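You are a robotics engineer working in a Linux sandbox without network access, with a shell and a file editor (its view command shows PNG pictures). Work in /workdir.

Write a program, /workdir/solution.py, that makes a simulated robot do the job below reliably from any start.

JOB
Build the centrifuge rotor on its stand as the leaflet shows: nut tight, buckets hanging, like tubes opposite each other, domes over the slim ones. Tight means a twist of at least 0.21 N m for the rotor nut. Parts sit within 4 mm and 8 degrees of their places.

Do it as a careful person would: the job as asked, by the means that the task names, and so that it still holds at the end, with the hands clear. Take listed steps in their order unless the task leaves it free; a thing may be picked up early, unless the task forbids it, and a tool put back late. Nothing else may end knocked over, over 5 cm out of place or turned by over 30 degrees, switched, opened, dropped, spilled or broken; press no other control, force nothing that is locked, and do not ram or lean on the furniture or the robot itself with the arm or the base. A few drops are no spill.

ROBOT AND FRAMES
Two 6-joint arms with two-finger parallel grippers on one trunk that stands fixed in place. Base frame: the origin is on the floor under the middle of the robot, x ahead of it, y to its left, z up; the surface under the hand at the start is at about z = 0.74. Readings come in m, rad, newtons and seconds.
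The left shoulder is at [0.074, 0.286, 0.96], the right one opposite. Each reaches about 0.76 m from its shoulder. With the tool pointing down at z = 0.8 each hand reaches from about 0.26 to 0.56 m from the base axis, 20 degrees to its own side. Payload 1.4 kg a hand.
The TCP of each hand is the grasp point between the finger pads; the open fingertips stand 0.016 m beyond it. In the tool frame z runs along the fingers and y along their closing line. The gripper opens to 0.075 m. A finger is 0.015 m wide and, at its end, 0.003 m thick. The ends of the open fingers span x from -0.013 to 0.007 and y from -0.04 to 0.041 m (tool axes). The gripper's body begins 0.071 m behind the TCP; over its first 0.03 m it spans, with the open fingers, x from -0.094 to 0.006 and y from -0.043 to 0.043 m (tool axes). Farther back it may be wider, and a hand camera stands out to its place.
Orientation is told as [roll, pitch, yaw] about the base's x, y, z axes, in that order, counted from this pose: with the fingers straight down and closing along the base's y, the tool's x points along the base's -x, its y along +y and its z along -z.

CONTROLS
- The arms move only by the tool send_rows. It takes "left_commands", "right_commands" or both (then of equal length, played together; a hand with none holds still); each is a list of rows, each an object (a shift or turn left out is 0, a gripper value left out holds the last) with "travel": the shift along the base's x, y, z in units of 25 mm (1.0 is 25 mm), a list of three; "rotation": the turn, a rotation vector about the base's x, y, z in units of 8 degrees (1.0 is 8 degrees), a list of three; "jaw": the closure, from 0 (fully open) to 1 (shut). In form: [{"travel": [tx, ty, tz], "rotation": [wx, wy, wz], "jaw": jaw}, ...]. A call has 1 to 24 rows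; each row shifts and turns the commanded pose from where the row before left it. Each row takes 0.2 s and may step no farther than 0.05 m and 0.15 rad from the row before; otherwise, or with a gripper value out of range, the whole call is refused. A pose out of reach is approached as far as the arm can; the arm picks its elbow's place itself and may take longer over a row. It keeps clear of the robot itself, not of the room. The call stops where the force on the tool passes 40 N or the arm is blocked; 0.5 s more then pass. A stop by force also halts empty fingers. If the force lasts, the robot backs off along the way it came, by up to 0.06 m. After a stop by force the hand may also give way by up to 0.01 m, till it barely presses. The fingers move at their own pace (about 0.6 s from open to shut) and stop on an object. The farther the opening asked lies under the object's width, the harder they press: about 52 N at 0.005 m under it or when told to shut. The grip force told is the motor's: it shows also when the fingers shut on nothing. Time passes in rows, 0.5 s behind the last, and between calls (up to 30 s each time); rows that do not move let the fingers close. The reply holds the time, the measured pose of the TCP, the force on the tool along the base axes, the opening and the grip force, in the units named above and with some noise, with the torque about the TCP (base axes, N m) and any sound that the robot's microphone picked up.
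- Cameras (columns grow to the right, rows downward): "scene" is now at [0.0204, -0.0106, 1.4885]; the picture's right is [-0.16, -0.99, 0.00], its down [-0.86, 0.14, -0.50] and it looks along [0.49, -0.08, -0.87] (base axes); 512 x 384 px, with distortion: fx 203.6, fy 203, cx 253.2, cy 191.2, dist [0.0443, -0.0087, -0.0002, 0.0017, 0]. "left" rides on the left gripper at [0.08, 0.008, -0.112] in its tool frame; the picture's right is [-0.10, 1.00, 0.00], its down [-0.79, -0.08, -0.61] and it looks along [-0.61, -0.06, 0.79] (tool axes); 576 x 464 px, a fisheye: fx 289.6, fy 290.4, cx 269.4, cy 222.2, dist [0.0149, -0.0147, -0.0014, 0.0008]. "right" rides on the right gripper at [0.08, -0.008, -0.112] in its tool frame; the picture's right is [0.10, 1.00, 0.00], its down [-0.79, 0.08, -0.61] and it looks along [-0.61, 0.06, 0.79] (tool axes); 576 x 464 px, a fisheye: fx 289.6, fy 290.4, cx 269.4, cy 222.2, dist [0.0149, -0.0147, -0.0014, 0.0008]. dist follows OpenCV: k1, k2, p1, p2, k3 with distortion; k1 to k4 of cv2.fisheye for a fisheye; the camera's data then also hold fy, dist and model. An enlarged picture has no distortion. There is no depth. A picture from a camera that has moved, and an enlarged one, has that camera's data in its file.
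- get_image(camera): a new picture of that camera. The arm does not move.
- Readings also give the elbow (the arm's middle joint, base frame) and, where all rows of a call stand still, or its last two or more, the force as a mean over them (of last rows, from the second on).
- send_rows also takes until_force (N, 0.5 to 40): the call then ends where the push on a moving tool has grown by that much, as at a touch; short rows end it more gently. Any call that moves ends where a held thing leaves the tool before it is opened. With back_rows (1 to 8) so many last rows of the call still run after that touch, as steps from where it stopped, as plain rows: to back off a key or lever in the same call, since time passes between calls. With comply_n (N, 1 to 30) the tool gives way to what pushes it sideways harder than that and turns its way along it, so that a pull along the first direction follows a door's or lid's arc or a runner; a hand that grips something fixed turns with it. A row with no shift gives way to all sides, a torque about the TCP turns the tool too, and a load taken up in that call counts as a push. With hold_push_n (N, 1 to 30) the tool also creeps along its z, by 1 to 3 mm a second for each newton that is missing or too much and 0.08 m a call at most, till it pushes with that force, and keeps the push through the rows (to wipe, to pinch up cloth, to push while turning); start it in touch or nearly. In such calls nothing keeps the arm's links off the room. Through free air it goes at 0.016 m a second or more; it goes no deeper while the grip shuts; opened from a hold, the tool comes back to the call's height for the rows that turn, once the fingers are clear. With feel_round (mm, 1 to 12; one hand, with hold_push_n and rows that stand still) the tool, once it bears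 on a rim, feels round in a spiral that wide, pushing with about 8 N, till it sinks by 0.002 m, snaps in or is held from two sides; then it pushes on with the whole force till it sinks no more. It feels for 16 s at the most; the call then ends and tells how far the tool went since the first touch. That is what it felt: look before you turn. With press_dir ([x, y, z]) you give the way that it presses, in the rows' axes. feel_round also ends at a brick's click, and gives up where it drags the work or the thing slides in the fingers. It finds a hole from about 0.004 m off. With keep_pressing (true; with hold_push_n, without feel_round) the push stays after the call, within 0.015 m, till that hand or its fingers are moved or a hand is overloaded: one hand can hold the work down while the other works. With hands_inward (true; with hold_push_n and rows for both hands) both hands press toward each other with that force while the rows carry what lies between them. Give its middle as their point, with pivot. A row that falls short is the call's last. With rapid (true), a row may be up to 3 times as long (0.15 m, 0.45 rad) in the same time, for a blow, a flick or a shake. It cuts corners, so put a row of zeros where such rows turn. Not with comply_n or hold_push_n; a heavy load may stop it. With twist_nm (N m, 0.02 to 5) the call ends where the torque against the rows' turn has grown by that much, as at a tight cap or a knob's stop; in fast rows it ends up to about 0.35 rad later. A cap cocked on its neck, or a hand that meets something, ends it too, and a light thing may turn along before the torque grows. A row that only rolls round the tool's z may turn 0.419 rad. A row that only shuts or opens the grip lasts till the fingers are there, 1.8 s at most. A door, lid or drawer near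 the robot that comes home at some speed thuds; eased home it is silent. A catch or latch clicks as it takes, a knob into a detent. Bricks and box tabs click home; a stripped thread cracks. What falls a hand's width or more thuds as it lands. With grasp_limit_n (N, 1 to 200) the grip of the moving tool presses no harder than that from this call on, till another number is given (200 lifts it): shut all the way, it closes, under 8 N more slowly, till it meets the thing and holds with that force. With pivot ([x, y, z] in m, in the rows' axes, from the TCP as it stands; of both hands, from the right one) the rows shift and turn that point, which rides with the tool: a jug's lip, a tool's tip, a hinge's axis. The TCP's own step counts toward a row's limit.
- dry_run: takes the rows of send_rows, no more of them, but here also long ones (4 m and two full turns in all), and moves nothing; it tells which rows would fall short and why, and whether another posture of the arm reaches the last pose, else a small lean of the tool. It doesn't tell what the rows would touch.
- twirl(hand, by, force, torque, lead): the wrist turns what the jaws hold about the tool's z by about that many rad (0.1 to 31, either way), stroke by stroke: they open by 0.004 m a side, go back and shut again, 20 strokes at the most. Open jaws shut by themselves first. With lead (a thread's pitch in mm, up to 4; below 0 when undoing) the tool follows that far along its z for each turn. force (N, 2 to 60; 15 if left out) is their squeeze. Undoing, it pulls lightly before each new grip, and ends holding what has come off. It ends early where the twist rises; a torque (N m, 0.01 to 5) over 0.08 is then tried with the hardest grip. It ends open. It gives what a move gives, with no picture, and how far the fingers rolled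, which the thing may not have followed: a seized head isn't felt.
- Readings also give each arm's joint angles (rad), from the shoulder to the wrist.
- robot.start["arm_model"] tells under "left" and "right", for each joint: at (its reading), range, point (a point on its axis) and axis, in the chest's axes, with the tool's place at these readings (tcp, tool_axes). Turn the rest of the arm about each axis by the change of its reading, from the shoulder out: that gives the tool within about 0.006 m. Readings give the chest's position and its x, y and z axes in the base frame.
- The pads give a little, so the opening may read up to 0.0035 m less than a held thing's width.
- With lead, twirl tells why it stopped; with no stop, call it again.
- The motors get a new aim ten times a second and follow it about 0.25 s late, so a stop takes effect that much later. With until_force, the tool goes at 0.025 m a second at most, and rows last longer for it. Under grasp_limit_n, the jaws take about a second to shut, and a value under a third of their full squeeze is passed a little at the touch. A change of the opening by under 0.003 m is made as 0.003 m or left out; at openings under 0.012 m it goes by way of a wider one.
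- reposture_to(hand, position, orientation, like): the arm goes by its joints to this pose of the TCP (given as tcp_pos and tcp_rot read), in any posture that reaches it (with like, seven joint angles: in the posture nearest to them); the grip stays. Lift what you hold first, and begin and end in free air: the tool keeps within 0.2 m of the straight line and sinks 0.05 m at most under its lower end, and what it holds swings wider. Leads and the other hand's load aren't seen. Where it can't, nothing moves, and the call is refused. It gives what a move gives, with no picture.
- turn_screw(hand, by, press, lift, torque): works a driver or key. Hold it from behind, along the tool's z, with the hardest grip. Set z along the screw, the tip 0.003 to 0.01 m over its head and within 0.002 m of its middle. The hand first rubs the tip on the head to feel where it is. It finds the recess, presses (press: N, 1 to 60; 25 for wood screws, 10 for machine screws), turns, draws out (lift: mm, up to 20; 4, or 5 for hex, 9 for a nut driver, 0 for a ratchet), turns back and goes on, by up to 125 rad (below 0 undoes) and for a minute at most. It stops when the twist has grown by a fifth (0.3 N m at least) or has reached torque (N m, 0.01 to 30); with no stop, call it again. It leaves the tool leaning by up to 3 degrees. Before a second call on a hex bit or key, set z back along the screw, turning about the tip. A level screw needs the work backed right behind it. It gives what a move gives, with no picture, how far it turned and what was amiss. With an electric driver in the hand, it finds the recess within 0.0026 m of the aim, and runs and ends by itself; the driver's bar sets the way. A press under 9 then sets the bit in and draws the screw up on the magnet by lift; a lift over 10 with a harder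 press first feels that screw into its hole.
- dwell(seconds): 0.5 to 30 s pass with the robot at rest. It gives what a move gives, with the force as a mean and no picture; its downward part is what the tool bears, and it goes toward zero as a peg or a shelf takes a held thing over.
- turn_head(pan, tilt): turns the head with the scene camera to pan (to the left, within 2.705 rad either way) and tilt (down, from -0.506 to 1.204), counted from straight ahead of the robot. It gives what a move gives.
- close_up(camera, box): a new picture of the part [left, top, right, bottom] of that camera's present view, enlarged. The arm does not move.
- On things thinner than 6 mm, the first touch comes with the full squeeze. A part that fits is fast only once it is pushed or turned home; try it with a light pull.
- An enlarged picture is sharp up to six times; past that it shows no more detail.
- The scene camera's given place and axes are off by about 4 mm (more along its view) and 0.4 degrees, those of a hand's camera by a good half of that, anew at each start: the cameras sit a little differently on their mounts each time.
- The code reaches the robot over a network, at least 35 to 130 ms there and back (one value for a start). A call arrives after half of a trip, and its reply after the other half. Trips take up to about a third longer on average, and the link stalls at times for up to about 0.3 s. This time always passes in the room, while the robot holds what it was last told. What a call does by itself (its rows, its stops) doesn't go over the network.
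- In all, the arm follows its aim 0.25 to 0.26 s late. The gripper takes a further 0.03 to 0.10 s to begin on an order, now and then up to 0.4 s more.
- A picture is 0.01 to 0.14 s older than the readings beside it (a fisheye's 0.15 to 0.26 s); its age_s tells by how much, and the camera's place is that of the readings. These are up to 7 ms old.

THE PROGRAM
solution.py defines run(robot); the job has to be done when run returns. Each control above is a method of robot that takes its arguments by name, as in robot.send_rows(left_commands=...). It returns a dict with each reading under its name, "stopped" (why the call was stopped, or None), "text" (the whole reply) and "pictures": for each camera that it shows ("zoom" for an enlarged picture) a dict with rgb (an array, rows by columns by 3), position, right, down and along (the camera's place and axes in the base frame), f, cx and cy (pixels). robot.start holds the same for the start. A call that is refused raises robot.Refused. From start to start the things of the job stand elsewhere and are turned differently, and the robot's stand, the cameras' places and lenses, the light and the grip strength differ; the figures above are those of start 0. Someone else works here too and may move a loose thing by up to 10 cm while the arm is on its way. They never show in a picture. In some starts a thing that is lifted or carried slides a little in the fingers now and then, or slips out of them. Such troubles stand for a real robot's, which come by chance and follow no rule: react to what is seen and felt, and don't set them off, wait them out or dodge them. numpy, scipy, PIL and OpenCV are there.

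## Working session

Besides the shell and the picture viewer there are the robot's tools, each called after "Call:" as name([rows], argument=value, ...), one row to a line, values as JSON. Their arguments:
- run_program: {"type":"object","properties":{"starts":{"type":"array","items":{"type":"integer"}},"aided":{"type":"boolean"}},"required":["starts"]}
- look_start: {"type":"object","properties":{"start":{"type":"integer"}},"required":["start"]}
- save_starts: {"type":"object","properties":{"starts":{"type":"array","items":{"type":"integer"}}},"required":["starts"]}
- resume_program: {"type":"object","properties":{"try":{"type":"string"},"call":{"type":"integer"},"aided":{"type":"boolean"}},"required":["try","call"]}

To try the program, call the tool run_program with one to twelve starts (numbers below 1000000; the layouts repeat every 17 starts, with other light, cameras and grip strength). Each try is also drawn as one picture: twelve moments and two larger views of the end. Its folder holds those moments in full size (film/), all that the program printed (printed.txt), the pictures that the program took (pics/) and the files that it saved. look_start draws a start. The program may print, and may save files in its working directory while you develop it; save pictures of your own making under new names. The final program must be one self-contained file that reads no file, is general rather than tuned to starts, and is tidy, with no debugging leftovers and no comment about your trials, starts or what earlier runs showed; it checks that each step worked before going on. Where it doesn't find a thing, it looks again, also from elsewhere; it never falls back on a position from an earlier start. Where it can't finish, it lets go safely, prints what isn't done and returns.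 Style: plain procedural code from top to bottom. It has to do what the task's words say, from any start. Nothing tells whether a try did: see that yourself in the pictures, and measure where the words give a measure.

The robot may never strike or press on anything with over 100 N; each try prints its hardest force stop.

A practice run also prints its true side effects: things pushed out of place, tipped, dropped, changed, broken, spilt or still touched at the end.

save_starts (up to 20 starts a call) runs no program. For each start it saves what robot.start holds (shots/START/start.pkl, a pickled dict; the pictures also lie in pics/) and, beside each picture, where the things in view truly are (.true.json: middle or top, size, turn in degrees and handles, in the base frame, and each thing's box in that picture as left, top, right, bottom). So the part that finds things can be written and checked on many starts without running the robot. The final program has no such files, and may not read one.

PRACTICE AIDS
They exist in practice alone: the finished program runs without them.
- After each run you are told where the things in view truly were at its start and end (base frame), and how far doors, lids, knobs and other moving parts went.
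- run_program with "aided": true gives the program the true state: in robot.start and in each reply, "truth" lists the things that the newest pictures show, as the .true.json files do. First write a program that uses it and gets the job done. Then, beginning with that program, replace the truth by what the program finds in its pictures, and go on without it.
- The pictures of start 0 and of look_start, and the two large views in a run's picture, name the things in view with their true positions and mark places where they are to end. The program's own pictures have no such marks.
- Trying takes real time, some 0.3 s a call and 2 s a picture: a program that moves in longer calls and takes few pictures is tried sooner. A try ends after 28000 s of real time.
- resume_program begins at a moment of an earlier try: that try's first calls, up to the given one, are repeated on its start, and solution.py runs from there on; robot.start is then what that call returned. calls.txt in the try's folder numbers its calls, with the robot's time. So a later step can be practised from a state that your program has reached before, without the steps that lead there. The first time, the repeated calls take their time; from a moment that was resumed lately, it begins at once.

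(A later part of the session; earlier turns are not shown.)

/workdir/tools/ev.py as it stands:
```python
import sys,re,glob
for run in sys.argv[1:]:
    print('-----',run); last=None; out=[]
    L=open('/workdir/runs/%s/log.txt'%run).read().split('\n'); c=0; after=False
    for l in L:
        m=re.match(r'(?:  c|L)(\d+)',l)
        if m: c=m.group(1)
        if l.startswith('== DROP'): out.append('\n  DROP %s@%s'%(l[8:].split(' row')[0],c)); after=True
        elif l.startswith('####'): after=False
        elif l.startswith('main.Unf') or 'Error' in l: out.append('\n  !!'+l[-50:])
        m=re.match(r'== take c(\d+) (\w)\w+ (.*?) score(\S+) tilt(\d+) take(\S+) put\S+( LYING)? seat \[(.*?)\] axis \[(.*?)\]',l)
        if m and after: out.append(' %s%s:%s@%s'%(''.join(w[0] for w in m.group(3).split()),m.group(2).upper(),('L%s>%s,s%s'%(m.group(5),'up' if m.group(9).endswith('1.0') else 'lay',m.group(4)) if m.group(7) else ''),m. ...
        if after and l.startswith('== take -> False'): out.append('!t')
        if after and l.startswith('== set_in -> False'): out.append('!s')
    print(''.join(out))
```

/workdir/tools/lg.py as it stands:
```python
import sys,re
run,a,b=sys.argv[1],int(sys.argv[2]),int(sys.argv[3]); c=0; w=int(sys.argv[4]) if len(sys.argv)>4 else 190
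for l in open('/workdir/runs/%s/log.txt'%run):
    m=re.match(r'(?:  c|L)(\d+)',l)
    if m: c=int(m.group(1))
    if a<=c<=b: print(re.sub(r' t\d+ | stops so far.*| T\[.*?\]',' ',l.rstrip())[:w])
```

```bash
cd /workdir; cat tools/dev.py; cat tools/t_rec.py; cat tools/stats.py; cat /tmp/sub.py
```

```text
import sys; sys.path.insert(0,'/workdir')
import numpy as np, cv2, pickle, time
import main as M
np.set_printoptions(precision=2,suppress=True,linewidth=200)
NAMES={'rotor stand':'stand','rotor yoke':'yoke','rotor nut':'nut','rotor bucket':'bucket','yellow tube adapter':'yellow adapter','blue tube adapter':'blue adapter','slim spin tube':'slim tube','wide spin tube':'wide tube','aerosol dome':'dome'}
class Fake:
    def __init__(s,start): s.start=start
def truth_things(lists):
    seen={}
    for L in lists:
        for t in L or []:
            if t['name'] in NAMES: seen[(t['name'],tuple(t['centre']))]=t
    return [(NAMES[t['name']],M.frame([t['centre'][0],t['centre'][1],t['foot_top_z'][0]],M.turned(np.radians(t['yaw'])))) for t in seen.values()]
def overlay(pic,sc=1.0,things=None,mask=True):
    im=np.clip((pic['rgb'][:,:,::-1]/255.)**0.75*255,0,255).astype(np.uint8)
    im=cv2.resize(im,None,fx=sc,fy=sc,interpolation=cv2.INTER_CUBIC)
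    if mask:
        cs,_=cv2.findContours(cv2.resize((pic['free']>0.5).astype(np.uint8),None,fx=sc,fy=sc,interpolation=cv2.INTER_NEAREST),cv2.RETR_LIST,cv2.CHAIN_APPROX_SIMPLE); cv2.drawContours(im,cs,-1,(120,60,60),1)
    for t,e in M.in_view(pic,things or M.world['things']):
        u,n,own,_=M.linearised(pic,t,e); k=max(1,.35e-3*np.median(np.linalg.norm(own[:,0,:3],axis=1))); o,f=M.edge_offsets(pic,u,n,1.5*k)
        for q,ok in zip(u,f&(abs(o)<1.5*k)):
            cv2.circle(im,tuple(np.round(((q+.5)*sc-.5)*16).astype(int)),14,(0,255,0) if ok else (255,0,255),-1,cv2.LINE_AA,4)
        if t['match'] is not None: cv2.putText(im,'%d'%(t['match']*100),tuple((u.mean(0)*sc).astype(int)),0,0.45,(0,255,255),1)
    return im
def grid(ims,cols):
    h=max(i.shape[0] for i in ims);w=max(i.shape[1] for i in ims);G=np.zeros((-(-len(ims)//cols)*h,cols*w,3),np.uint8)
    for k,i in enumerate(ims): G[k//cols*h:k//cols*h+i.shape[0],k%cols*w:k%cols*w+i.shape[1]]=i
    return G
def replay(run,n):
    st,side,pic,truth=pickle.load(open('/workdir/runs/%s/lk/%d.pkl'%(run,n),'rb')); M.world.update(pickle.loads(st))
    for t in M.world['things']: t.update(M.SHAPES[t['kind']])
    pic=M.prepare(side,pic); M.loosen_arm(side,pic['reading']); return pic,truth
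def plot(x,y,cols=None,w=800,h=170,title='',line=True):
    im=np.full((h,w,3),255,np.uint8); x=np.asarray(x,float); y=np.asarray(y,float); lo,hi=np.percentile(y,[0.5,99.5]); pad=(hi-lo)*.08+1e-9; lo-=pad; hi+=pad
    X=(40+(x-x.min())/(np.ptp(x)+1e-9)*(w-50)).astype(int); Y=((hi-y)/(hi-lo)*h).astype(int)
    st=10**np.floor(np.log10((hi-lo)/2.5)); st*=(1,2,5)[min(2,int((hi-lo)/st/9))]
    for v in np.arange(np.ceil(lo/st)*st,hi,st):
        yy=int((hi-v)/(hi-lo)*h); cv2.line(im,(38,yy),(w,yy),(225,225,225)); cv2.putText(im,'%.3g'%round(v,6),(0,yy+4),0,.35,(0,0,0))
    if line: cv2.polylines(im,[np.c_[X,Y].astype(np.int32)],False,(200,200,200))
    for k in range(len(X)): cv2.circle(im,(int(X[k]),int(Y[k])),2,(0,0,0) if cols is None else tuple(map(int,cols[k])),-1)
    cv2.putText(im,'%s x:%.3g..%.3g'%(title,x.min(),x.max()),(45,11),0,.4,(0,100,0)); im[-1]=0; return im

def upgrade(ckdir):
    import glob
    if 'homes' in M.world: return
    f=sorted(glob.glob(ckdir+'/*.pkl'),key=lambda f:int(f.split('/')[-1][:-4]))[1]; w=pickle.load(open(f,'rb'))
    M.world['homes']={t['slot'].start:(t['kind'],t['pose'][:3,3]) for t in w['things'] if not t['hand']}; M.world['surveyed']=True
from dev import *
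import sys,resource
run,ck,kind=sys.argv[1],sys.argv[2],sys.argv[3]
M.world.update(pickle.load(open('/workdir/runs/%s/ck/%s.pkl'%(run,ck),'rb'))); upgrade('/workdir/runs/%s/ck'%run)
for t in M.world['things']:
    t.update(M.SHAPES[t['kind']])
    if t['hand'] and t['kind']!='fingers': M.forget(t)
for t in M.of_kind(kind):
    if M.lacking(kind): break
    if M.loose(t): M.forget(t)
rng=np.random.default_rng(int(sys.argv[4]) if len(sys.argv)>4 else 0); P=M.SHAPES[kind]; n=0
def desc(side,T):
    h=M.heading_of(T); x=M.turned(-h)@T[:3,2]; return 'tilt%4d head%5d'%(np.degrees(np.arctan2(x[0],-x[2])),np.degrees(M.wrapped(h-M.outward(side,T[:3,3]))))
while n<14:
    mid=np.array([rng.uniform(.32,.58),rng.uniform(-.45,0) if kind!='bucket' else rng.uniform(.05,.35),M.TABLE+P['radius']]); psi=rng.uniform(-np.pi,np.pi)
    pose=M.frame(mid,M.turned(psi)@M.ON_ITS_SIDE)@M.frame(-P['height']/2*M.UP)
    if M.gaps(M.placed(pose,np.outer([0,.5,1],M.UP)*P['height']),M.columns()[:-1])[0].min()<P['radius']: continue
    n+=1; th=M.add_thing(kind,pose,(1,1,1,1)); out='%s psi%5d:'%(mid[:2],np.degrees(psi))
    for k in range(3):
        t0=time.time(); p=M.plan_move(M.plan_recovery,th); side=p['side']; A=M.resting_pose(th)@p['grip']; goal=M.frame(M.seat_pose(p['seat'])[:3,3],p['seat']['lean']); B=goal@p['grip']
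        cl=M.clearance(A,M.gap_for(kind),[th]); ra=M.posture(side,A)[2]
        th.update(hand=side,pose=np.linalg.inv(p['grip'])); assert np.allclose(M.carry_pose(p,0),B,atol=1e-6)
        w=M.way_between(side,A,M.raised(B,.029)); need=w[:,2,3]+M.lift_needed(side,w); hs=[min(need[:k+2].max(),need[max(k-1,0):].max()) for k in range(len(w))]
        path=np.array([M.raised(q,h-q[2,3]) for q,h in zip(w,hs)])
        out+='\n      %s s%5.2f take %s cl%3d r%5.2f -> %s at %s put %s  path room %.2f top %.3f %.1fs'%(side[0],p['score'],desc(side,A),cl*1e3,ra,'UP ' if goal[2,2]>.5 else 'lay',goal[:2,3],desc(side,B),M.posture(side,path)[2].min(),max(hs),time.time()-t0)
        th.update(hand=None,pose=goal)
        if goal[2,2]>.5: break
    print(out); M.forget(th)
print(resource.getrusage(0).ru_maxrss/1024)
import re,sys,glob,os
for run in sorted(sum([glob.glob('/workdir/runs/%s_start*'%r) for r in sys.argv[1:]],[]),key=lambda r:(r[:-len(r.split('start')[-1])],int(r.split('start')[-1]))):
    if not os.path.exists(run+'/log.txt'): continue
    log=open(run+'/log.txt').read(); out=[]
    for m in re.finditer(r'== (take|set_in) c(\d+) (\w+) (.*?) score(\S+) tilt(\d+)(.*?)(?:== \1 -> (\w+)\n(?:   OFF .*?\[(.*?)\])?|Traceback)',log,re.S):
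        what,c,side,kind,score,tilt,body,res,off=m.groups()
        k=''.join(w[0] for w in kind.split())
        if what=='take':
            if res!='True': out.append('TAKE-%s@%s'%(k,c))
            continue
        w=len(re.findall(r' n19 d\[-?0.0 -?0.0 -?0.0\]',body)); L=len(re.findall(r'^L',body,re.M)); st=len(re.findall('stopped',body))
        out.append('%s%s:L%d%s%s%s'%(k,side[0].upper(),L,'w%d'%w if w else '','S%d'%st if st else '','' if res=='True' else '!%s@%s'%(res,c)))
    print(os.path.basename(run),' '.join(out))
import re
def sub(f,a,b,n=1):
    s=open('/workdir/src/'+f).read(); assert s.count(a)>=1,(f,a); assert n==0 or s.count(a)==n,(f,a,s.count(a)); open('/workdir/src/'+f,'w').write(s.replace(a,b))
# ---- base
```

```bash
cd /workdir; python tools/ev.py 026_start{0,2,3,5,6,9,11,13}; python tools/lg.py 026_start11 636 690 170
```

```text
----- 026_start0

  DROP nut@73!s nR:@76
  DROP bucket@117!s bL:@128 bL:@158!s bL:@212!s bL:L50>up,s0.87@408!s bL:@441!t bL:L82>lay,s0.40@475
  !!finished: a bucket could not be put into its place
  !!: a yellow adapter could not be put into its place
  DROP wide tube@1026!s wtR:@1030 stR:@1060
  DROP slim tube@1070!s wtR:@1102 stR:L65>up,s1.00@1137 stR:@1170
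----- 026_start2

  DROP bucket@199!s
  !!finished: a bucket could not be put into its place
  DROP wide tube@485!s wtR:@532 stR:@602!t stR:@649 stR:@734
  DROP slim tube@747!s stR:L114>lay,s0.13@788!t stR:L114>lay,s0.20@842!t stR:L114>lay,s0.20@895!t stR:L114>lay,s0.20@948!t stR:L114>lay,s0.25@1001!t stR:L114>lay,s0.21@1054!t stR:L114>lay,s0.28@1109 stR:L65>up,s0.60@1180!s stR:L65>up,s0.61@1314!s
  !!ished: a wide tube could not be put into its place
  DROP dome@1419!s dR:@1424
----- 026_start3

  DROP yoke@62!s yL:@65
  DROP bucket@203!s bL:@210 bL:L42>up,s1.00@244 bL:@279
  DROP wide tube@455!s wtR:@491 stR:@559 stR:@625
  !!main.Unfinished: a wide tube was not found
  DROP dome@723!s dR:@728 dR:L50>up,s1.00@768 dR:@794
----- 026_start5

  DROP yoke@30!s yL:@33
  !!main.Unfinished: a nut was not found
  DROP bucket@212!s bL:@229
  !!finished: a bucket could not be put into its place
  DROP yellow adapter@406!s yaR:@412 yaR:@440
  DROP yellow adapter@450!s yaR:L89>lay,s0.40@457 yaR:L50>up,s1.00@486!s yaR:L50>up,s1.00@576!s yaR:L50>up,s1.00@669!s yaR:L50>up,s1.00@759!s yaR:L50>up,s1.00@851!s yaR:L50>up,s1.00@947!s yaR:L50>up,s1.00@1040!s yaR:L50>up,s1.00@1135
  !!: a yellow adapter could not be put into its place
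  DROP slim tube@1282!s stR:@1285 wtR:@1316
  DROP dome@1365!s dR:@1401
  !!main.Unfinished: a dome was not found
----- 026_start6

  DROP nut@57!s nR:@60
  DROP bucket@161!s bL:@173!s bL:@283!s bL:@394!s bL:@507!s bL:@611
  !!finished: a bucket could not be put into its place
  DROP blue adapter@813!s baR:@819 yaR:@857 yaR:@892
  DROP wide tube@942!s wtR:@948 stR:@978 stR:@1009 wtR:L50>up,s0.84@1050 wtR:@1085
  DROP dome@1136!s dR:@1142 dR:@1171!s dR:@1210
----- 026_start9

  DROP nut@63!s nR:@67
  DROP yellow adapter@332!s baR:@343
  !!ellow adapter has fallen where no hand can take it
  !!ished: a wide tube could not be put into its place
----- 026_start11

  DROP nut@59!s
  !!main.Unfinished: a nut was not found
  DROP bucket@106!s bL:@117 bL:@147 bL:@177
  !!finished: a bucket could not be put into its place
  DROP blue adapter@339!s baR:@357 yaR:@389 yaR:@421!t yaR:@432
  DROP slim tube@555!s wtR:@569
  DROP wide tube@579!s wtR:@588 stR:L89>lay,s0.40@620 stR:L58>up,s1.00@653!s stR:L58>up,s1.00@749!s stR:L58>up,s1.00@846!s stR:L58>up,s1.00@944!s stR:L58>up,s1.00@1054!s stR:L58>up,s1.00@1161!s stR:L58>up,s1.00@1271!s stR:L58>up,s1.00@1374!s
  !!ished: a wide tube could not be put into its place
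----- 026_start13

  DROP nut@70!s nR:@74
  DROP bucket@109!s bL:@116
  DROP bucket@126!s bL:@132 bL:@167
  DROP bucket@181!s bL:@187 bL:L42>up,s1.00@226!s bL:L42>up,s1.00@357!s bL:L42>up,s1.00@505!s bL:L42>up,s1.00@656!s bL:L42>up,s1.00@807!s
  !!finished: a bucket could not be put into its place
  !!ed: a blue adapter could not be put into its place
  DROP slim tube@1444!s stR:@1447 wtR:@1485!s wtR:L138>lay,s0.15@1609 wtR:L65>up,s0.56@1651!t wtR:L65>up,s0.65@1668!t wtR:L65>up,s0.84@1681 wtR:@1718!s
  !!main.Unfinished: a wide tube was not found
L636 r f415 corr[0.1 0.4 0.5 -0.0 -0.0 0.1] sl36:80
     held slim tube at [447.6 -229.9 763.1] lean[-40.7 40.4] yaw135.7 inhand[70.7 1.4 8.4 -89.1 0.3] ([0.448, -0.229, 0.758], -133.0, 90)
  c637 r n4 d[-0.0 -0.0 -7.8] r[0.2 0.1 -0.2] -> [455.8 -239.9 765.0] F[0.5 0.1 -0.1]  w15.8
  c638 r n4 d[-0.4 0.9 -5.1] r[-0.1 -0.0 0.1] -> [455.7 -238.8 763.1] F[-0.5 0.6 2.1]  w15.8
  c639 r n4 d[-0.0 0.0 -3.2] r[0.0 -0.0 0.0] -> [455.8 -238.8 762.8] F[-1.3 0.0 3.3]  w15.8
  c640 r n4 d[-0.0 0.0 -2.8] r[0.0 -0.0 0.0] -> [455.9 -239.2 762.7] F[-1.0 -0.3 4.4]  w15.8
  c641 r n4 d[-0.0 0.0 -2.7] r[0.0 -0.0 0.0] -> [456.2 -239.4 762.0] F[-2.4 0.5 5.8]  w15.8
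  c642 r n19 d[0.0 0.0 0.0] r[0.0 0.0 0.0] -> [456.5 -239.1 762.0] F[-0.1 0.4 7.0]  w15.8
  c643 r n4 d[-0.0 0.0 -1.8] r[0.0 -0.0 0.0] -> [456.5 -239.0 761.9] F[-1.2 -0.2 5.9]  w15.8
  c644 r n4 d[-0.0 0.0 -1.7] r[0.0 -0.0 0.0] -> [456.4 -238.7 762.1] F[-1.2 -0.3 7.4]  w15.8
  c645 r n4 d[-0.0 0.0 -1.9] r[0.0 -0.0 0.0] -> [456.5 -238.6 761.8] F[-2.1 -1.5 7.7]  w15.8
  c646 r n4 d[-0.0 0.0 -1.7] r[0.0 -0.0 0.0] -> [456.6 -238.5 761.7] F[-1.1 -0.7 8.8]  w15.8
L647 r f409 corr[0.3 0.3 0.1 0.1 -0.0 0.1] sl36:76
     held slim tube at [448.9 -229.3 752.6] lean[-40.5 40.5] yaw134.9 inhand[70.6 1.0 7.9 -88.7 0.3] ([0.45, -0.229, 0.749], -127.0, 88)
  c648 r n1 d[0.0 0.0 0.0] r[0.0 0.0 0.0] -> [457.4 -237.7 758.3] F[2.4 1.3 0.4]  w32.8 stopped in row 1 (right hand): the force on the tool passed its limit at 40 N (the
  c649 r n5 d[0.2 -0.2 39.8] r[-0.0 0.0 0.0] -> [456.1 -239.1 792.6] F[-0.5 -0.5 -0.1]  w32.8  
L650 r f448 corr[-0.7 0.2 -0.0 0.1 -0.1 0.0] sl36:79
== set_in -> True
   OFF slim tube [1.3 1.4 1.3] match 0.797979797979798
   slim tube      est [448.6 -230.4 753.2] lean[-40.4 40.6] yaw 134.8 | ([0.45, -0.229, 0.749], -127.0, 88, [0.735, 0.764])
   stand          est [472.8 -26.4 803.9] lean[-0.0 0.1] yaw 10.9 | ([0.473, -0.025, 0.804], -79.0, 0, [0.74, 0.869])
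  c651 r n4 d[0.1 -0.1 12.1] r[-0.0 0.0 0.0] -> [456.6 -238.3 804.6] F[0.1 0.1 -0.9]  w32.8  
  c652 r n9 d[-48.4 53.0 35.4] r[-13.4 -18.3 15.1] -> [406.7 -191.0 834.6] F[0.3 1.5 -0.6]  w75.0  
L653 r f687 corr[0.9 -0.8 0.4 -0.0 -0.0 0.1] fi1:94 sl36:90
== take c653 right slim tube score1.00 tilt58 take-180 put-180 LYING seat [528.0 -421.3 742.2] axis [0.0 0.0 1.0]
  c654 r n8 d[-1.4 3.3 8.8] r[-4.1 -7.5 -16.8] -> [407.6 -187.8 844.8] F[2.9 1.9 0.1]  w42.0  
L655 r f289 corr[-0.2 -0.2 0.1 0.2 0.1 -0.1] st2:78 bl4:88 ye6:82 do7:66 do8:69 sl11:75 yo14:69 bu15:64 bu16:35 bu17:81 wi35:65 sl37:80
  c656 r n6 d[-4.9 2.5 -54.8] r[-0.3 0.5 1.0] -> [404.8 -186.7 791.1] F[-0.3 0.3 0.6]  w36.1  
L657 r f598 corr[-0.2 -0.2 0.5 -0.0 -0.0 0.1] sl37:93
  c658 r n5 d[-2.1 1.3 -28.1] r[-0.1 0.3 0.7] -> [403.0 -186.9 764.1] F[0.9 -1.0 -0.5]  w36.1  
L659 r f590 corr[-0.0 0.4 0.3 0.0 0.0 0.1] sl37:84
  c660 r n4 d[-0.1 0.5 -3.1] r[0.2 0.0 -0.1] -> [402.3 -186.6 761.6] F[1.1 0.3 0.8]  w36.1  
  c661 r n1 d[0.0 0.0 0.0] r[0.0 0.0 0.0] -> [402.1 -185.7 760.5] F[0.8 -0.1 1.2]  w20.9  
== take -> True
== set_in c661 right slim tube score1.00 tilt58 take-180 put-180 seat [529.5 -421.4 742.2] axis [0.0 0.0 1.0]
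  c662 r n6 d[0.6 -0.6 71.2] r[-0.0 0.0 -0.0] -> [400.1 -186.1 827.2] F[1.1 0.7 0.1]  w20.9  
  c663 r n24 d[116.2 -242.6 104.9] r[93.4 12.1 -54.4] -> [525.7 -423.9 953.0] F[-0.7 0.7 -1.1]  w20.9  
  c664 r n2 d[0.0 0.0 0.0] r[0.0 0.0 0.0] -> [525.7 -423.9 953.1] F[-0.8 1.6 0.3]  w20.9  
  c665 r n4 d[-1.6 -2.8 -10.2] r[0.6 0.1 0.0] -> [525.5 -427.4 943.9] F[-0.7 0.1 -0.6]  w20.9  
L666 r f529 corr[0.7 2.0 -0.1 -0.1 -0.1 0.2] sl37:84
     held slim tube at [530.9 -420.5 880.4] lean[0.3 1.4] yaw59.6 inhand[0.2 1.0 9.2 -59.0 0.9] ([0.532, -0.416, 0.876], -131.0, 1)
  c667 r n4 d[-2.0 -2.0 -11.9] r[1.4 -0.2 0.2] -> [523.6 -429.2 931.2] F[0.7 0.2 -0.4]  w20.9  
  c668 r n4 d[1.1 1.4 0.9] r[-0.1 -0.3 0.1] -> [523.6 -428.5 930.9] F[1.4 0.3 0.8]  w20.9  
  c669 r n4 d[1.0 0.7 1.2] r[-0.1 -0.1 -0.0] -> [523.9 -427.6 930.9] F[0.3 -0.9 0.8]  w20.9  
  c670 r n4 d[0.8 -0.2 1.2] r[-0.1 -0.2 -0.2] -> [525.1 -428.2 930.7] F[1.3 -1.0 0.2]  w20.9  
L671 r f552 corr[-0.2 1.1 0.4 -0.1 -0.0 0.1] sl37:88
     held slim tube at [530.2 -420.8 867.7] lean[-0.1 0.2] yaw59.5 inhand[0.1 1.1 9.5 -59.4 1.0] ([0.532, -0.418, 0.863], -131.0, 3)
  c672 r n5 d[-0.7 -0.8 -8.1] r[0.2 0.2 0.2] -> [524.8 -428.4 927.7] F[-0.3 1.4 -0.3]  w20.9  
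  c673 r n5 d[-0.5 0.5 -8.0] r[0.0 -0.1 0.2] -> [524.7 -428.4 918.6] F[0.7 -0.3 0.5]  w20.9  
  c674 r n4 d[-0.1 -0.0 -8.0] r[-0.0 -0.0 0.0] -> [524.7 -428.7 913.1] F[-0.2 0.0 0.9]  w20.9  
  c675 r n6 d[-0.2 -0.1 -23.9] r[-0.0 -0.0 0.0] -> [524.1 -429.3 887.6] F[0.6 0.7 -0.6]  w20.9  
  c676 r n5 d[-0.1 -0.0 -11.3] r[-0.0 -0.0 0.0] -> [524.3 -429.3 876.8] F[-0.3 0.9 0.2]  w20.9  
  c677 r n4 d[-0.0 -0.0 -8.0] r[-0.0 -0.0 0.0] -> [523.8 -428.7 870.3] F[0.6 0.9 1.2]  w20.9  
  c678 r n4 d[-0.0 -0.0 -6.0] r[-0.0 -0.0 0.0] -> [524.0 -428.7 869.9] F[-0.5 -0.9 1.8]  w20.9  
  c679 r n4 d[-0.0 -0.0 -5.7] r[-0.0 -0.0 0.0] -> [524.6 -428.5 869.3] F[-1.7 0.3 3.6]  w20.9  
  c680 r n19 d[0.0 0.0 0.0] r[0.0 0.0 0.0] -> [526.2 -428.5 869.2] F[-0.6 -0.5 2.7]  w20.9  
  c681 r n4 d[-1.7 -0.2 -4.7] r[-2.6 1.1 0.3] -> [525.7 -426.9 868.6] F[0.2 -0.1 3.6]  w20.9  
  c682 r n4 d[-1.4 -1.4 -4.3] r[-1.4 1.1 0.3] -> [525.5 -427.7 868.5] F[-0.7 0.7 4.3]  w20.9  
  c683 r n6 d[0.5 0.2 78.4] r[0.0 0.0 -0.0] -> [520.9 -428.2 922.2] F[2.2 -1.4 0.1]  w20.7  
  c684 r n4 d[4.8 1.4 24.9] r[2.6 -2.2 -0.6] -> [524.3 -428.2 942.5] F[-0.1 0.3 0.2]  w20.7  
  c685 r n5 d[0.1 0.6 6.8] r[1.0 -0.4 -0.6] -> [525.0 -428.0 951.3] F[0.6 -1.1 -0.7]  w20.7  
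  c686 r n4 d[-0.8 0.2 -10.1] r[0.4 0.2 -0.0] -> [524.3 -427.8 945.7] F[-0.8 0.6 0.1]  w20.7  
L687 r f527 corr[0.1 1.0 0.3 -0.1 -0.1 -0.1] sl37:90
     held slim tube at [530.4 -420.9 882.2] lean[-0.3 0.9] yaw59.5 inhand[-0.0 1.3 10.2 -59.8 0.5] ([0.533, -0.416, 0.878], -132.0, 3)
  c688 r n4 d[-0.8 -1.3 -13.6] r[0.9 0.4 0.3] -> [524.8 -429.4 932.9] F[0.2 0.3 -0.5]  w20.7  
  c689 r n4 d[-0.9 1.0 -0.3] r[-0.1 0.4 0.1] -> [524.6 -428.9 932.6] F[-0.9 0.3 -0.1]  w20.7  
L690 r f551 corr[-0.1 0.8 0.0 -0.0 -0.1 0.0] sl37:89
     held slim tube at [530.4 -420.9 868.7] lean[-0.2 -0.1] yaw59.6 inhand[-0.1 1.1 10.4 -59.9 0.4] ([0.533, -0.416, 0.865], -132.0, 4)
```

```bash
cd /workdir; python tools/lg.py 026_start2 196 235 200 | grep -v '^  c'; ls runs/026_start2/ov | sed -n '60,100p' | tr '\n' ' '; cat tools/t_lie.py; cat tools/mont.py
```

```text
== take -> True
== set_in c197 left bucket score1.31 tilt31 take-25 put-5 seat [460.2 -8.2 770.0] axis [0.0 0.0 1.0]
== DROP bucket row 2 of 16
== set_in -> False
   OFF bucket [9.5 117.6 2.1] match None
   bucket         est [469.1 -3.3 931.5] lean[-30.2 0.2] yaw 100.7 | ([0.543, -0.066, 0.814], -171.0, 0, [0.77, 0.858])
   yoke           est [468.1 -82.8 840.3] lean[0.1 -0.1] yaw 96.0 | ([0.469, -0.076, 0.84], -81.0, 0, [0.825, 0.855])
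L202 l f289 corr[1.1 -0.3 0.8 -0.1 -0.1 -0.1] fi0:93 st2:74 bl4:80 ye5:88 do7:92 do8:82 nu9:81 sl10:62 yo11:49 wi12:57 wi13:69 bu16:80 bu17:70 bu18:54
L203 l f303 corr[-0.1 -0.6 -0.2 0.0 -0.0 0.0] st2:82 bl3:95 do7:80 do8:83 yo11:51 bu16:78
L204 l f297 corr[0.1 -0.1 0.0 0.0 -0.0 -0.0] st2:83 bl3:96 do7:75 do8:79 yo11:46 bu16:80
L205 l f306 corr[-0.0 0.1 -0.0 -0.0 0.0 0.0]
L206 l f289 corr[0.2 0.2 -0.1 0.0 0.0 0.0] fi0:93 st2:75 bl4:77 ye5:85 do7:92 do8:82 nu9:79 sl10:59 yo11:46 wi12:57 wi13:68 bu16:79 bu17:75 bu18:60
L209 r f289 corr[0.2 -2.0 1.6 -0.0 -0.1 -0.3] fi1:87 st2:59 bl3:72 bl4:76 ye5:88 ye6:93 do7:71 do8:69 nu9:76 sl10:78 yo11:55 wi13:82 bu16:79 bu17:72 bu18:66
L210 r f300 corr[-0.1 0.1 -0.3 -0.0 -0.0 -0.0] st2:33 do8:73 yo11:50 bu16:72
L211 r f289 corr[-0.4 0.0 0.3 0.0 -0.1 -0.0] fi1:88 st2:59 bl3:72 bl4:78 ye5:90 ye6:93 do7:72 do8:70 nu9:74 sl10:79 yo11:58 wi13:83 bu16:78 bu17:75 bu18:67 bu19:60
L213 r f652 corr[0.3 -1.3 -1.1 0.0 0.1 -0.0] fi1:94 st2:84 do8:81 bu16:96 bu19:6
L217 l f289 corr[0.0 0.4 0.5 -0.1 -0.0 0.2] fi0:95 st2:73 bl4:78 ye5:90 do7:86 do8:81 nu9:77 sl10:58 yo11:46 wi12:60 wi13:69 bu16:83 bu17:72 bu18:60
L218 l f304 corr[-0.3 -0.3 -0.0 -0.0 -0.0 0.0] st2:82 bl3:96 do7:83 do8:78 yo11:47 bu16:85
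L219 l f298 corr[-0.0 -0.1 -0.1 0.0 -0.0 -0.0] st2:83 bl3:97 do7:76 do8:80 yo11:55 bu16:82
L220 l f508 corr[0.1 -0.3 -0.1 -0.0 0.0 -0.0] st2:86 do7:93 do8:94 yo11:68 bu16:81
L221 l f289 corr[0.2 0.2 0.0 0.0 -0.0 0.0] fi0:95 st2:75 bl4:81 ye5:85 do7:88 do8:84 nu9:76 sl10:59 yo11:46 wi12:60 wi13:69 bu16:78 bu17:74 bu18:57
L224 r f289 corr[-0.8 0.3 0.3 -0.1 -0.1 0.0] fi1:87 st2:60 bl3:72 bl4:82 ye5:93 ye6:89 do7:79 do8:72 nu9:76 sl10:74 yo11:55 wi13:82 bu16:72 bu17:77 bu18:68
L225 r f297 corr[-0.0 0.0 -0.2 -0.0 -0.0 0.0] st2:36 do8:73 yo11:49 bu16:72
L226 r f289 corr[-0.3 0.0 0.2 0.0 -0.0 -0.0] fi1:87 st2:57 bl3:72 bl4:81 ye5:92 ye6:91 do7:78 do8:70 nu9:79 sl10:74 yo11:56 wi13:84 bu16:71 bu17:76 bu18:64 bu20:59
L228 r f665 corr[0.2 -0.9 -0.2 0.1 0.2 0.0] fi1:94 st2:89 do8:77 bu16:97 bu20:10
L233 l f289 corr[-0.1 0.2 0.1 -0.0 0.0 0.1] fi0:95 st2:78 bl4:80 ye5:82 do7:91 do8:87 nu9:81 sl10:54 yo11:45 wi12:58 wi13:64 sl14:29 bu16:80 bu17:73 bu18:56
L234 l f304 corr[-0.3 -0.3 0.1 0.0 -0.0 -0.0] st2:86 bl3:95 do7:83 do8:81 yo11:40 bu16:87
L235 l f298 corr[-0.1 -0.1 -0.0 0.0 -0.0 -0.0] st2:82 bl3:96 do7:79 do8:78 yo11:54 bu16:81
0211.jpg 0213.jpg 0217.jpg 0218.jpg 0219.jpg 0220.jpg 0221.jpg 0224.jpg 0225.jpg 0226.jpg 0228.jpg 0233.jpg 0234.jpg 0235.jpg 0236.jpg 0237.jpg 0240.jpg 0241.jpg 0242.jpg 0245.jpg 0246.jpg 0247.jpg 0248.jpg 0251.jpg 0255.jpg 0256.jpg 0257.jpg 0258.jpg 0259.jpg 0262.jpg 0263.jpg 0264.jpg 0266.jpg 0270.jpg 0271.jpg 0272.jpg 0273.jpg 0274.jpg 0277.jpg 0278.jpg 0279.jpg from dev import *
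ims=[]
for run,n,kind in (('022_start4',423,'yellow adapter'),('022_start4',498,'yellow adapter'),('022_start4',510,'yellow adapter'),('022_start16',372,'blue adapter'),('022_start16',372,'yellow adapter'),('022_start16',579,'blue adapter')):
    pic,truth=replay(run,n); upgrade('/workdir/runs/%s/ck'%run); M.fit(pic,M.world['things']); eye=M.viewpoint(pic)[1][:3,3]
    t0=time.time(); spots=M.colour_spots(pic,kind); print(run,n,np.array(spots),[ (q['centre'],q['yaw'],q['tilt']) for q in truth if q['tilt']>30])
    for s in spots:
        if M.lacking(kind) and M.gaps(s,M.columns()[:-1])[0].min()>0:
            M.identify(pic,kind,M.ways_to_rest(kind,eye,s),(10,.5,1,12)); t=M.world['things'][-1]
            print('   ',t['kind'],M.point_on(t,47)*1e3,t['pose'][:3,2],t['match'],'%.1fs'%(time.time()-t0))
    ims.append(overlay(pic))
cv2.imwrite('/workdir/view/a.png',cv2.resize(grid(ims,3),None,fx=.8,fy=.8))
import sys,cv2,numpy as np
# usage: mont.py out cols scale files...
out=sys.argv[1]; cols=int(sys.argv[2]); sc=float(sys.argv[3]); fs=sys.argv[4:]
ims=[]
for f in fs:
    im=cv2.imread(f); im=cv2.resize(im,None,fx=sc,fy=sc,interpolation=cv2.INTER_CUBIC if sc>1 else cv2.INTER_AREA)
    cv2.putText(im,f.split('/')[-1][:-4],(3,14),cv2.FONT_HERSHEY_SIMPLEX,0.5,(0,255,255),1)
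    ims.append(im)
h=max(i.shape[0] for i in ims); w=max(i.shape[1] for i in ims)
rows=(len(ims)+cols-1)//cols
M=np.zeros((rows*h,cols*w,3),np.uint8)
for k,i in enumerate(ims): M[k//cols*h:k//cols*h+i.shape[0],k%cols*w:k%cols*w+i.shape[1]]=i
cv2.imwrite(out,M)
```

```bash
cd /workdir; python tools/mont.py view/a.png 3 0.85 runs/026_start2/ov/{0202,0203,0209,0211,0213,0220}.jpg; tail -20 runs/026_start2/log.txt | cut -c1-170
```

```text
   bucket         est [472.6 -154.9 814.1] lean[0.7 0.0] yaw 96.7 | ([0.478, -0.149, 0.813], -82.0, 1, [0.768, 0.857])
  c1470 t2577 r n1 d[0.0 0.0 0.0] r[0.0 0.0 0.0] -> [471.5 -156.9 941.2] F[1.1 0.7 -1.3] T[-0.01 -0.02 -0.01] w75.0  
  c1471 t2580 r n15 d[-201.8 -293.8 81.5] r[-3.6 20.5 -19.2] -> [260.7 -448.5 1023.0] F[0.0 0.9 -0.6] T[0.02 0.02 -0.01] w75.0  
   stand          est [465.8 -80.7 804.8] lean[0.0 0.2] yaw 6.5 | ([0.469, -0.076, 0.804], -81.0, 0, [0.74, 0.869])
   blue adapter   est [370.8 -463.8 787.7] lean[0.2 0.1] yaw -0.0 | ([0.387, -0.461, 0.787], -68.0, 0, [0.74, 0.835])
   blue adapter   est [541.0 -72.8 822.1] lean[0.4 -0.3] yaw 39.4 | ([0.544, -0.066, 0.822], -29.0, 1, [0.774, 0.87])
   yellow adapter est [475.0 -155.4 823.1] lean[0.1 -0.3] yaw 25.3 | ([0.478, -0.149, 0.821], -62.0, 1, [0.774, 0.869])
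   yellow adapter est [393.4 -90.6 822.8] lean[-0.9 -0.2] yaw 39.1 | ([0.396, -0.087, 0.822], -47.0, 1, [0.774, 0.87])
   dome           est [305.1 -167.1 771.1] lean[0.0 -0.4] yaw 0.0 | ([0.312, -0.167, 0.77], -107.0, 0, [0.74, 0.8])
   nut            est [465.6 -81.0 872.4] lean[-0.5 0.2] yaw 30.3 | None
   yoke           est [465.7 -80.7 840.5] lean[0.1 -0.1] yaw 96.6 | ([0.469, -0.076, 0.84], -82.0, 1, [0.824, 0.856])
   wide tube      est [542.1 -74.4 839.6] lean[-0.2 0.7] yaw 24.6 | ([0.545, -0.066, 0.84], -52.0, 1, [0.78, 0.899])
   bucket         est [391.6 -90.3 814.8] lean[0.4 -0.3] yaw 6.9 | ([0.396, -0.086, 0.814], -172.0, 1, [0.769, 0.858])
   bucket         est [539.6 -72.9 813.7] lean[1.1 -0.1] yaw 7.2 | ([0.544, -0.065, 0.814], -173.0, 1, [0.769, 0.858])
   bucket         est [472.6 -154.9 814.1] lean[0.7 0.0] yaw 96.7 | ([0.478, -0.149, 0.813], -82.0, 1, [0.768, 0.857])
   bucket         est [277.6 -167.1 744.4] lean[-57.1 1.5] yaw 178.6 | ([0.396, -0.086, 0.814], -172.0, 1, [0.769, 0.858])
   slim tube      est [475.8 -157.3 840.3] lean[-0.7 0.9] yaw 34.0 | ([0.479, -0.15, 0.839], -53.0, 1, [0.78, 0.898])
   slim tube      est [468.8 -405.8 751.2] lean[-1.2 57.3] yaw 90.9 | ([0.485, -0.401, 0.749], -177.0, 88, [0.735, 0.764])
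   dome           est [474.3 -155.8 878.5] lean[-0.0 -0.4] yaw 13.0 | ([0.48, -0.15, 0.878], -81.0, 1, [0.847, 0.908])
rss 211 cpu 239
```

View /workdir/view/a.png

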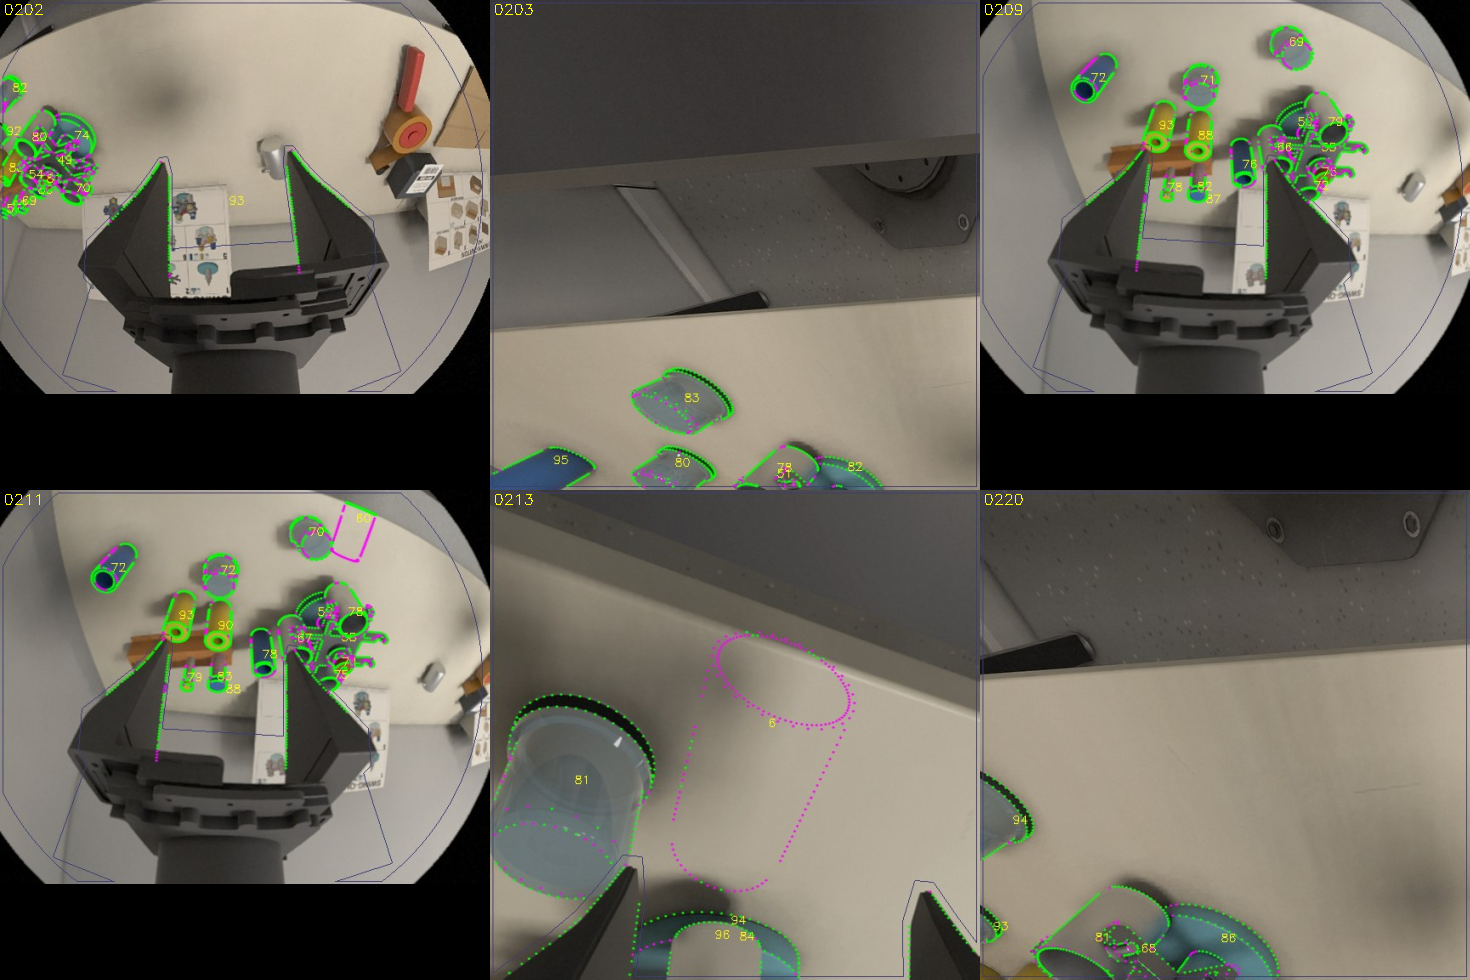

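```bash
cd /workdir; python tools/lg.py 026_start9 330 420 220 | grep -v '^  c' | cut -c1-220 | head -40; python tools/lg.py 026_start2 786 800 170
```

```text
== take -> True
== set_in c330 right yellow adapter score1.37 tilt27 take0 put20 seat [518.4 -131.8 774.9] axis [0.0 0.0 1.0]
== DROP yellow adapter row 3 of 10
== set_in -> False
   OFF yellow adapter [6.5 118.0 1.9] match None
   yellow adapter est [525.5 -131.1 940.3] lean[-26.7 0.4] yaw -1.3 | ([0.469, 0.017, 0.822], -29.0, 0, [0.775, 0.87])
   bucket         est [518.3 -131.8 813.5] lean[0.2 0.1] yaw 108.8 | ([0.52, -0.123, 0.814], -69.0, 0, [0.77, 0.858])
L335 r f289 corr[0.5 0.7 0.2 0.1 -0.0 0.1] fi1:89 st2:60 bl3:80 bl4:72 ye6:83 do7:73 do8:77 wi10:77 yo11:61 wi12:81 sl13:78 bu15:67 bu16:77 bu17:70 bu18:80 nu19:80
L338 l f289 corr[0.7 1.5 1.1 -0.1 0.0 0.4] fi0:93 st2:57 bl3:67 ye6:96 do7:65 do8:72 wi10:63 yo11:42 wi12:75 sl13:66 bu15:58 bu16:83 bu17:67 bu18:47 nu19:76
L341 r f289 corr[-0.3 -1.4 0.2 -0.1 -0.0 -0.1] fi1:93 st2:55 bl3:80 ye6:88 do7:73 do8:78 wi10:85 yo11:59 wi12:85 sl13:82 sl14:78 bu15:70 bu16:76 bu17:56 bu18:74 nu19:87
L342 r f738 corr[0.1 -0.4 -0.1 0.0 0.1 -0.0] st2:87 do7:91 do8:91 yo11:84 wi12:90 sl13:65 bu18:84
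L343 r f289 corr[-0.0 0.3 0.1 0.0 -0.1 0.0] fi1:95 st2:52 bl3:78 ye6:90 do7:74 do8:69 wi10:87 yo11:60 wi12:83 sl13:77 sl14:80 bu15:69 bu16:74 bu17:56 bu18:75 nu19:87 ye20:59
== take c343 right blue adapter score1.39 tilt23 take-25 put30 seat [424.0 -84.1 774.4] axis [0.0 0.0 1.0]
L345 r f289 corr[-0.1 1.1 -0.7 0.3 0.0 0.3] bl4:93 wi10:86 wi12:87 sl13:81 ye20:69
L347 r f519 corr[0.7 -0.1 -0.4 0.1 -0.0 0.0] bl4:95
L349 r f502 corr[0.6 -0.6 -0.0 0.1 -0.0 0.0] bl4:92
== take -> True
== set_in c354 right blue adapter score1.39 tilt23 take-25 put30 seat [424.1 -84.2 774.3] axis [0.0 0.0 1.0]
L358 r f444 corr[0.8 -1.1 0.7 -0.1 -0.0 -0.3] st2:75 bl4:87 ye6:96 yo11:83 bu15:77 bu16:71 bu17:56 bu18:88 nu19:70 ye20:77
     held blue adapter at [424.6 -85.3 929.7] lean[-0.3 0.2] yaw54.9 inhand[-4.3 -1.6 9.2 23.4 0.5] ([0.425, -0.08, 0.93], -41.0, 0)
L362 r f474 corr[-0.3 -0.3 -0.4 0.0 0.1 0.0] st2:70 bl4:90 ye6:94 yo11:80 bu15:78 bu16:77 bu17:50 bu18:87 ye20:83
     held blue adapter at [423.8 -83.4 909.7] lean[0.2 -0.0] yaw54.6 inhand[-4.2 -1.5 9.1 23.4 0.5] ([0.424, -0.078, 0.91], -41.0, 0)
L363 r f475 corr[0.0 0.0 -0.1 0.0 0.0 -0.0] st2:66 bl4:86 ye6:94 yo11:78 bu15:75 bu16:76 bu17:47 bu18:88 ye20:86
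     held blue adapter at [423.8 -83.4 909.7] lean[0.3 -0.0] yaw54.6 inhand[-4.2 -1.6 9.1 23.4 0.5] ([0.424, -0.078, 0.91], -41.0, 0)
L370 r f529 corr[-0.2 0.3 0.2 -0.1 0.1 0.1] st2:72 bl3:88 bl4:96 yo11:78 bu15:84 bu16:82 bu18:83 nu19:89
     held blue adapter at [423.9 -83.3 825.9] lean[-0.4 -0.0] yaw54.7 inhand[-4.1 -1.6 9.0 23.5 0.5] ([0.424, -0.078, 0.826], -41.0, 0)
L373 r f543 corr[0.0 -0.7 -0.1 -0.0 0.1 0.0] st2:76 bl4:97 ye6:94 do7:73 yo11:81 bu15:83 bu16:82 bu18:83 nu19:88
== set_in -> True
   OFF blue adapter [0.3 0.3 0.1] match 0.971830985915493
   blue adapter   est [424.1 -83.4 822.6] lean[-0.0 -0.0] yaw 54.7 | ([0.424, -0.078, 0.822], -41.0, 0, [0.775, 0.87])
   bucket         est [423.9 -83.6 813.5] lean[0.1 -0.1] yaw 18.1 | ([0.424, -0.078, 0.814], -160.0, 0, [0.77, 0.858])
L375 r f695 corr[-1.3 1.4 0.0 0.1 0.3 0.0] yo11:67 bu18:88 ye20:50
Traceback (most recent call last):
  File "solution.py", line 26, in run
    try: step()
         ~~~~^^
  File "/workdir/main.py", line 1588, in insert_adapters
    fill([make_seat(kinds[(k - farthest) % 2], bucket, 88, [0, 0, -82.7], entry=83, release=4)
    ~~~~^^^^^^^^^^^^^^^^^^^^^^^^^^^^^^^^^^^^^^^^^^^^^^^^^^^^^^^^^^^^^^^^^^^^^^^^^^^^^^^^^^^^^^
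L788 r f718 corr[-1.4 3.5 -0.5 0.2 -0.2 0.0] fi1:96 st2:66 do7:82 bu18:70 sl33:81
== take c788 right slim tube score0.13 tilt114 take0 put0 LYING seat [471.4 -462.4 750.7] axis [0.0 1.0 0.0]
  c789 r n9 d[-1.6 101.2 16.3] r[1.8 -0.4 26.2] -> [430.7 -240.2 853.2] F[-3.1 0.0 -0.4]  w39.1
L790 r f289 corr[-1.7 2.2 0.4 0.2 0.1 0.1] st2:66 do7:79 do8:82 yo11:67 bu16:60 bu17:82 bu18:76 bu31:4 sl34:82
  c791 r n7 d[-1.8 -2.8 -61.1] r[-0.3 0.3 1.1] -> [431.7 -239.8 795.4] F[-1.3 0.4 0.5]  w36.0
L792 r f413 corr[-1.4 1.4 0.9 -0.0 -0.2 -0.0] st2:68 do7:83 do8:83 bu16:76 bu17:73 bu31:8 sl34:77
  c793 r n5 d[-2.9 -3.0 -30.1] r[-0.2 0.3 0.3] -> [428.0 -243.4 769.8] F[-0.4 -0.2 1.5]  w36.0
L794 r f367 corr[-0.9 0.6 0.3 0.0 0.0 -0.0] st2:60 do7:80 do8:66 bu17:64 bu31:7 sl34:87
  c795 r n4 d[0.1 1.3 -5.8] r[-0.3 0.5 0.3] -> [427.3 -245.3 764.9] F[-0.9 -2.6 3.2]  w36.0
  c796 r n4 d[-0.1 3.8 -0.6] r[0.4 0.1 0.4] -> [427.2 -245.4 764.4] F[-1.9 -3.9 3.3]  w36.0
  c797 r n4 d[-0.0 3.9 -0.1] r[0.4 -0.1 0.3] -> [426.8 -245.2 764.3] F[-3.1 -5.8 3.1]  w35.7
  c798 r n4 d[0.4 3.7 -0.1] r[0.5 -0.8 0.3] -> [427.6 -245.1 762.8] F[-2.4 -5.9 4.0]  w35.7
  c799 r n6 d[0.3 -0.2 56.7] r[-0.0 0.0 0.0] -> [425.7 -234.6 807.9] F[-0.2 0.6 -0.1]  w36.0
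== take -> False
  c800 r n6 d[0.4 -0.3 73.6] r[-0.0 0.0 0.0] -> [427.6 -233.7 882.5] F[-0.5 -0.3 -0.4]  w36.0
```

```bash
cd /workdir; python tools/mont.py view/a.png 3 0.85 runs/026_start9/ov/{0341,0342,0375}.jpg runs/026_start2/ov/{0788,0792,0794}.jpg
```

```text
(no output)
```

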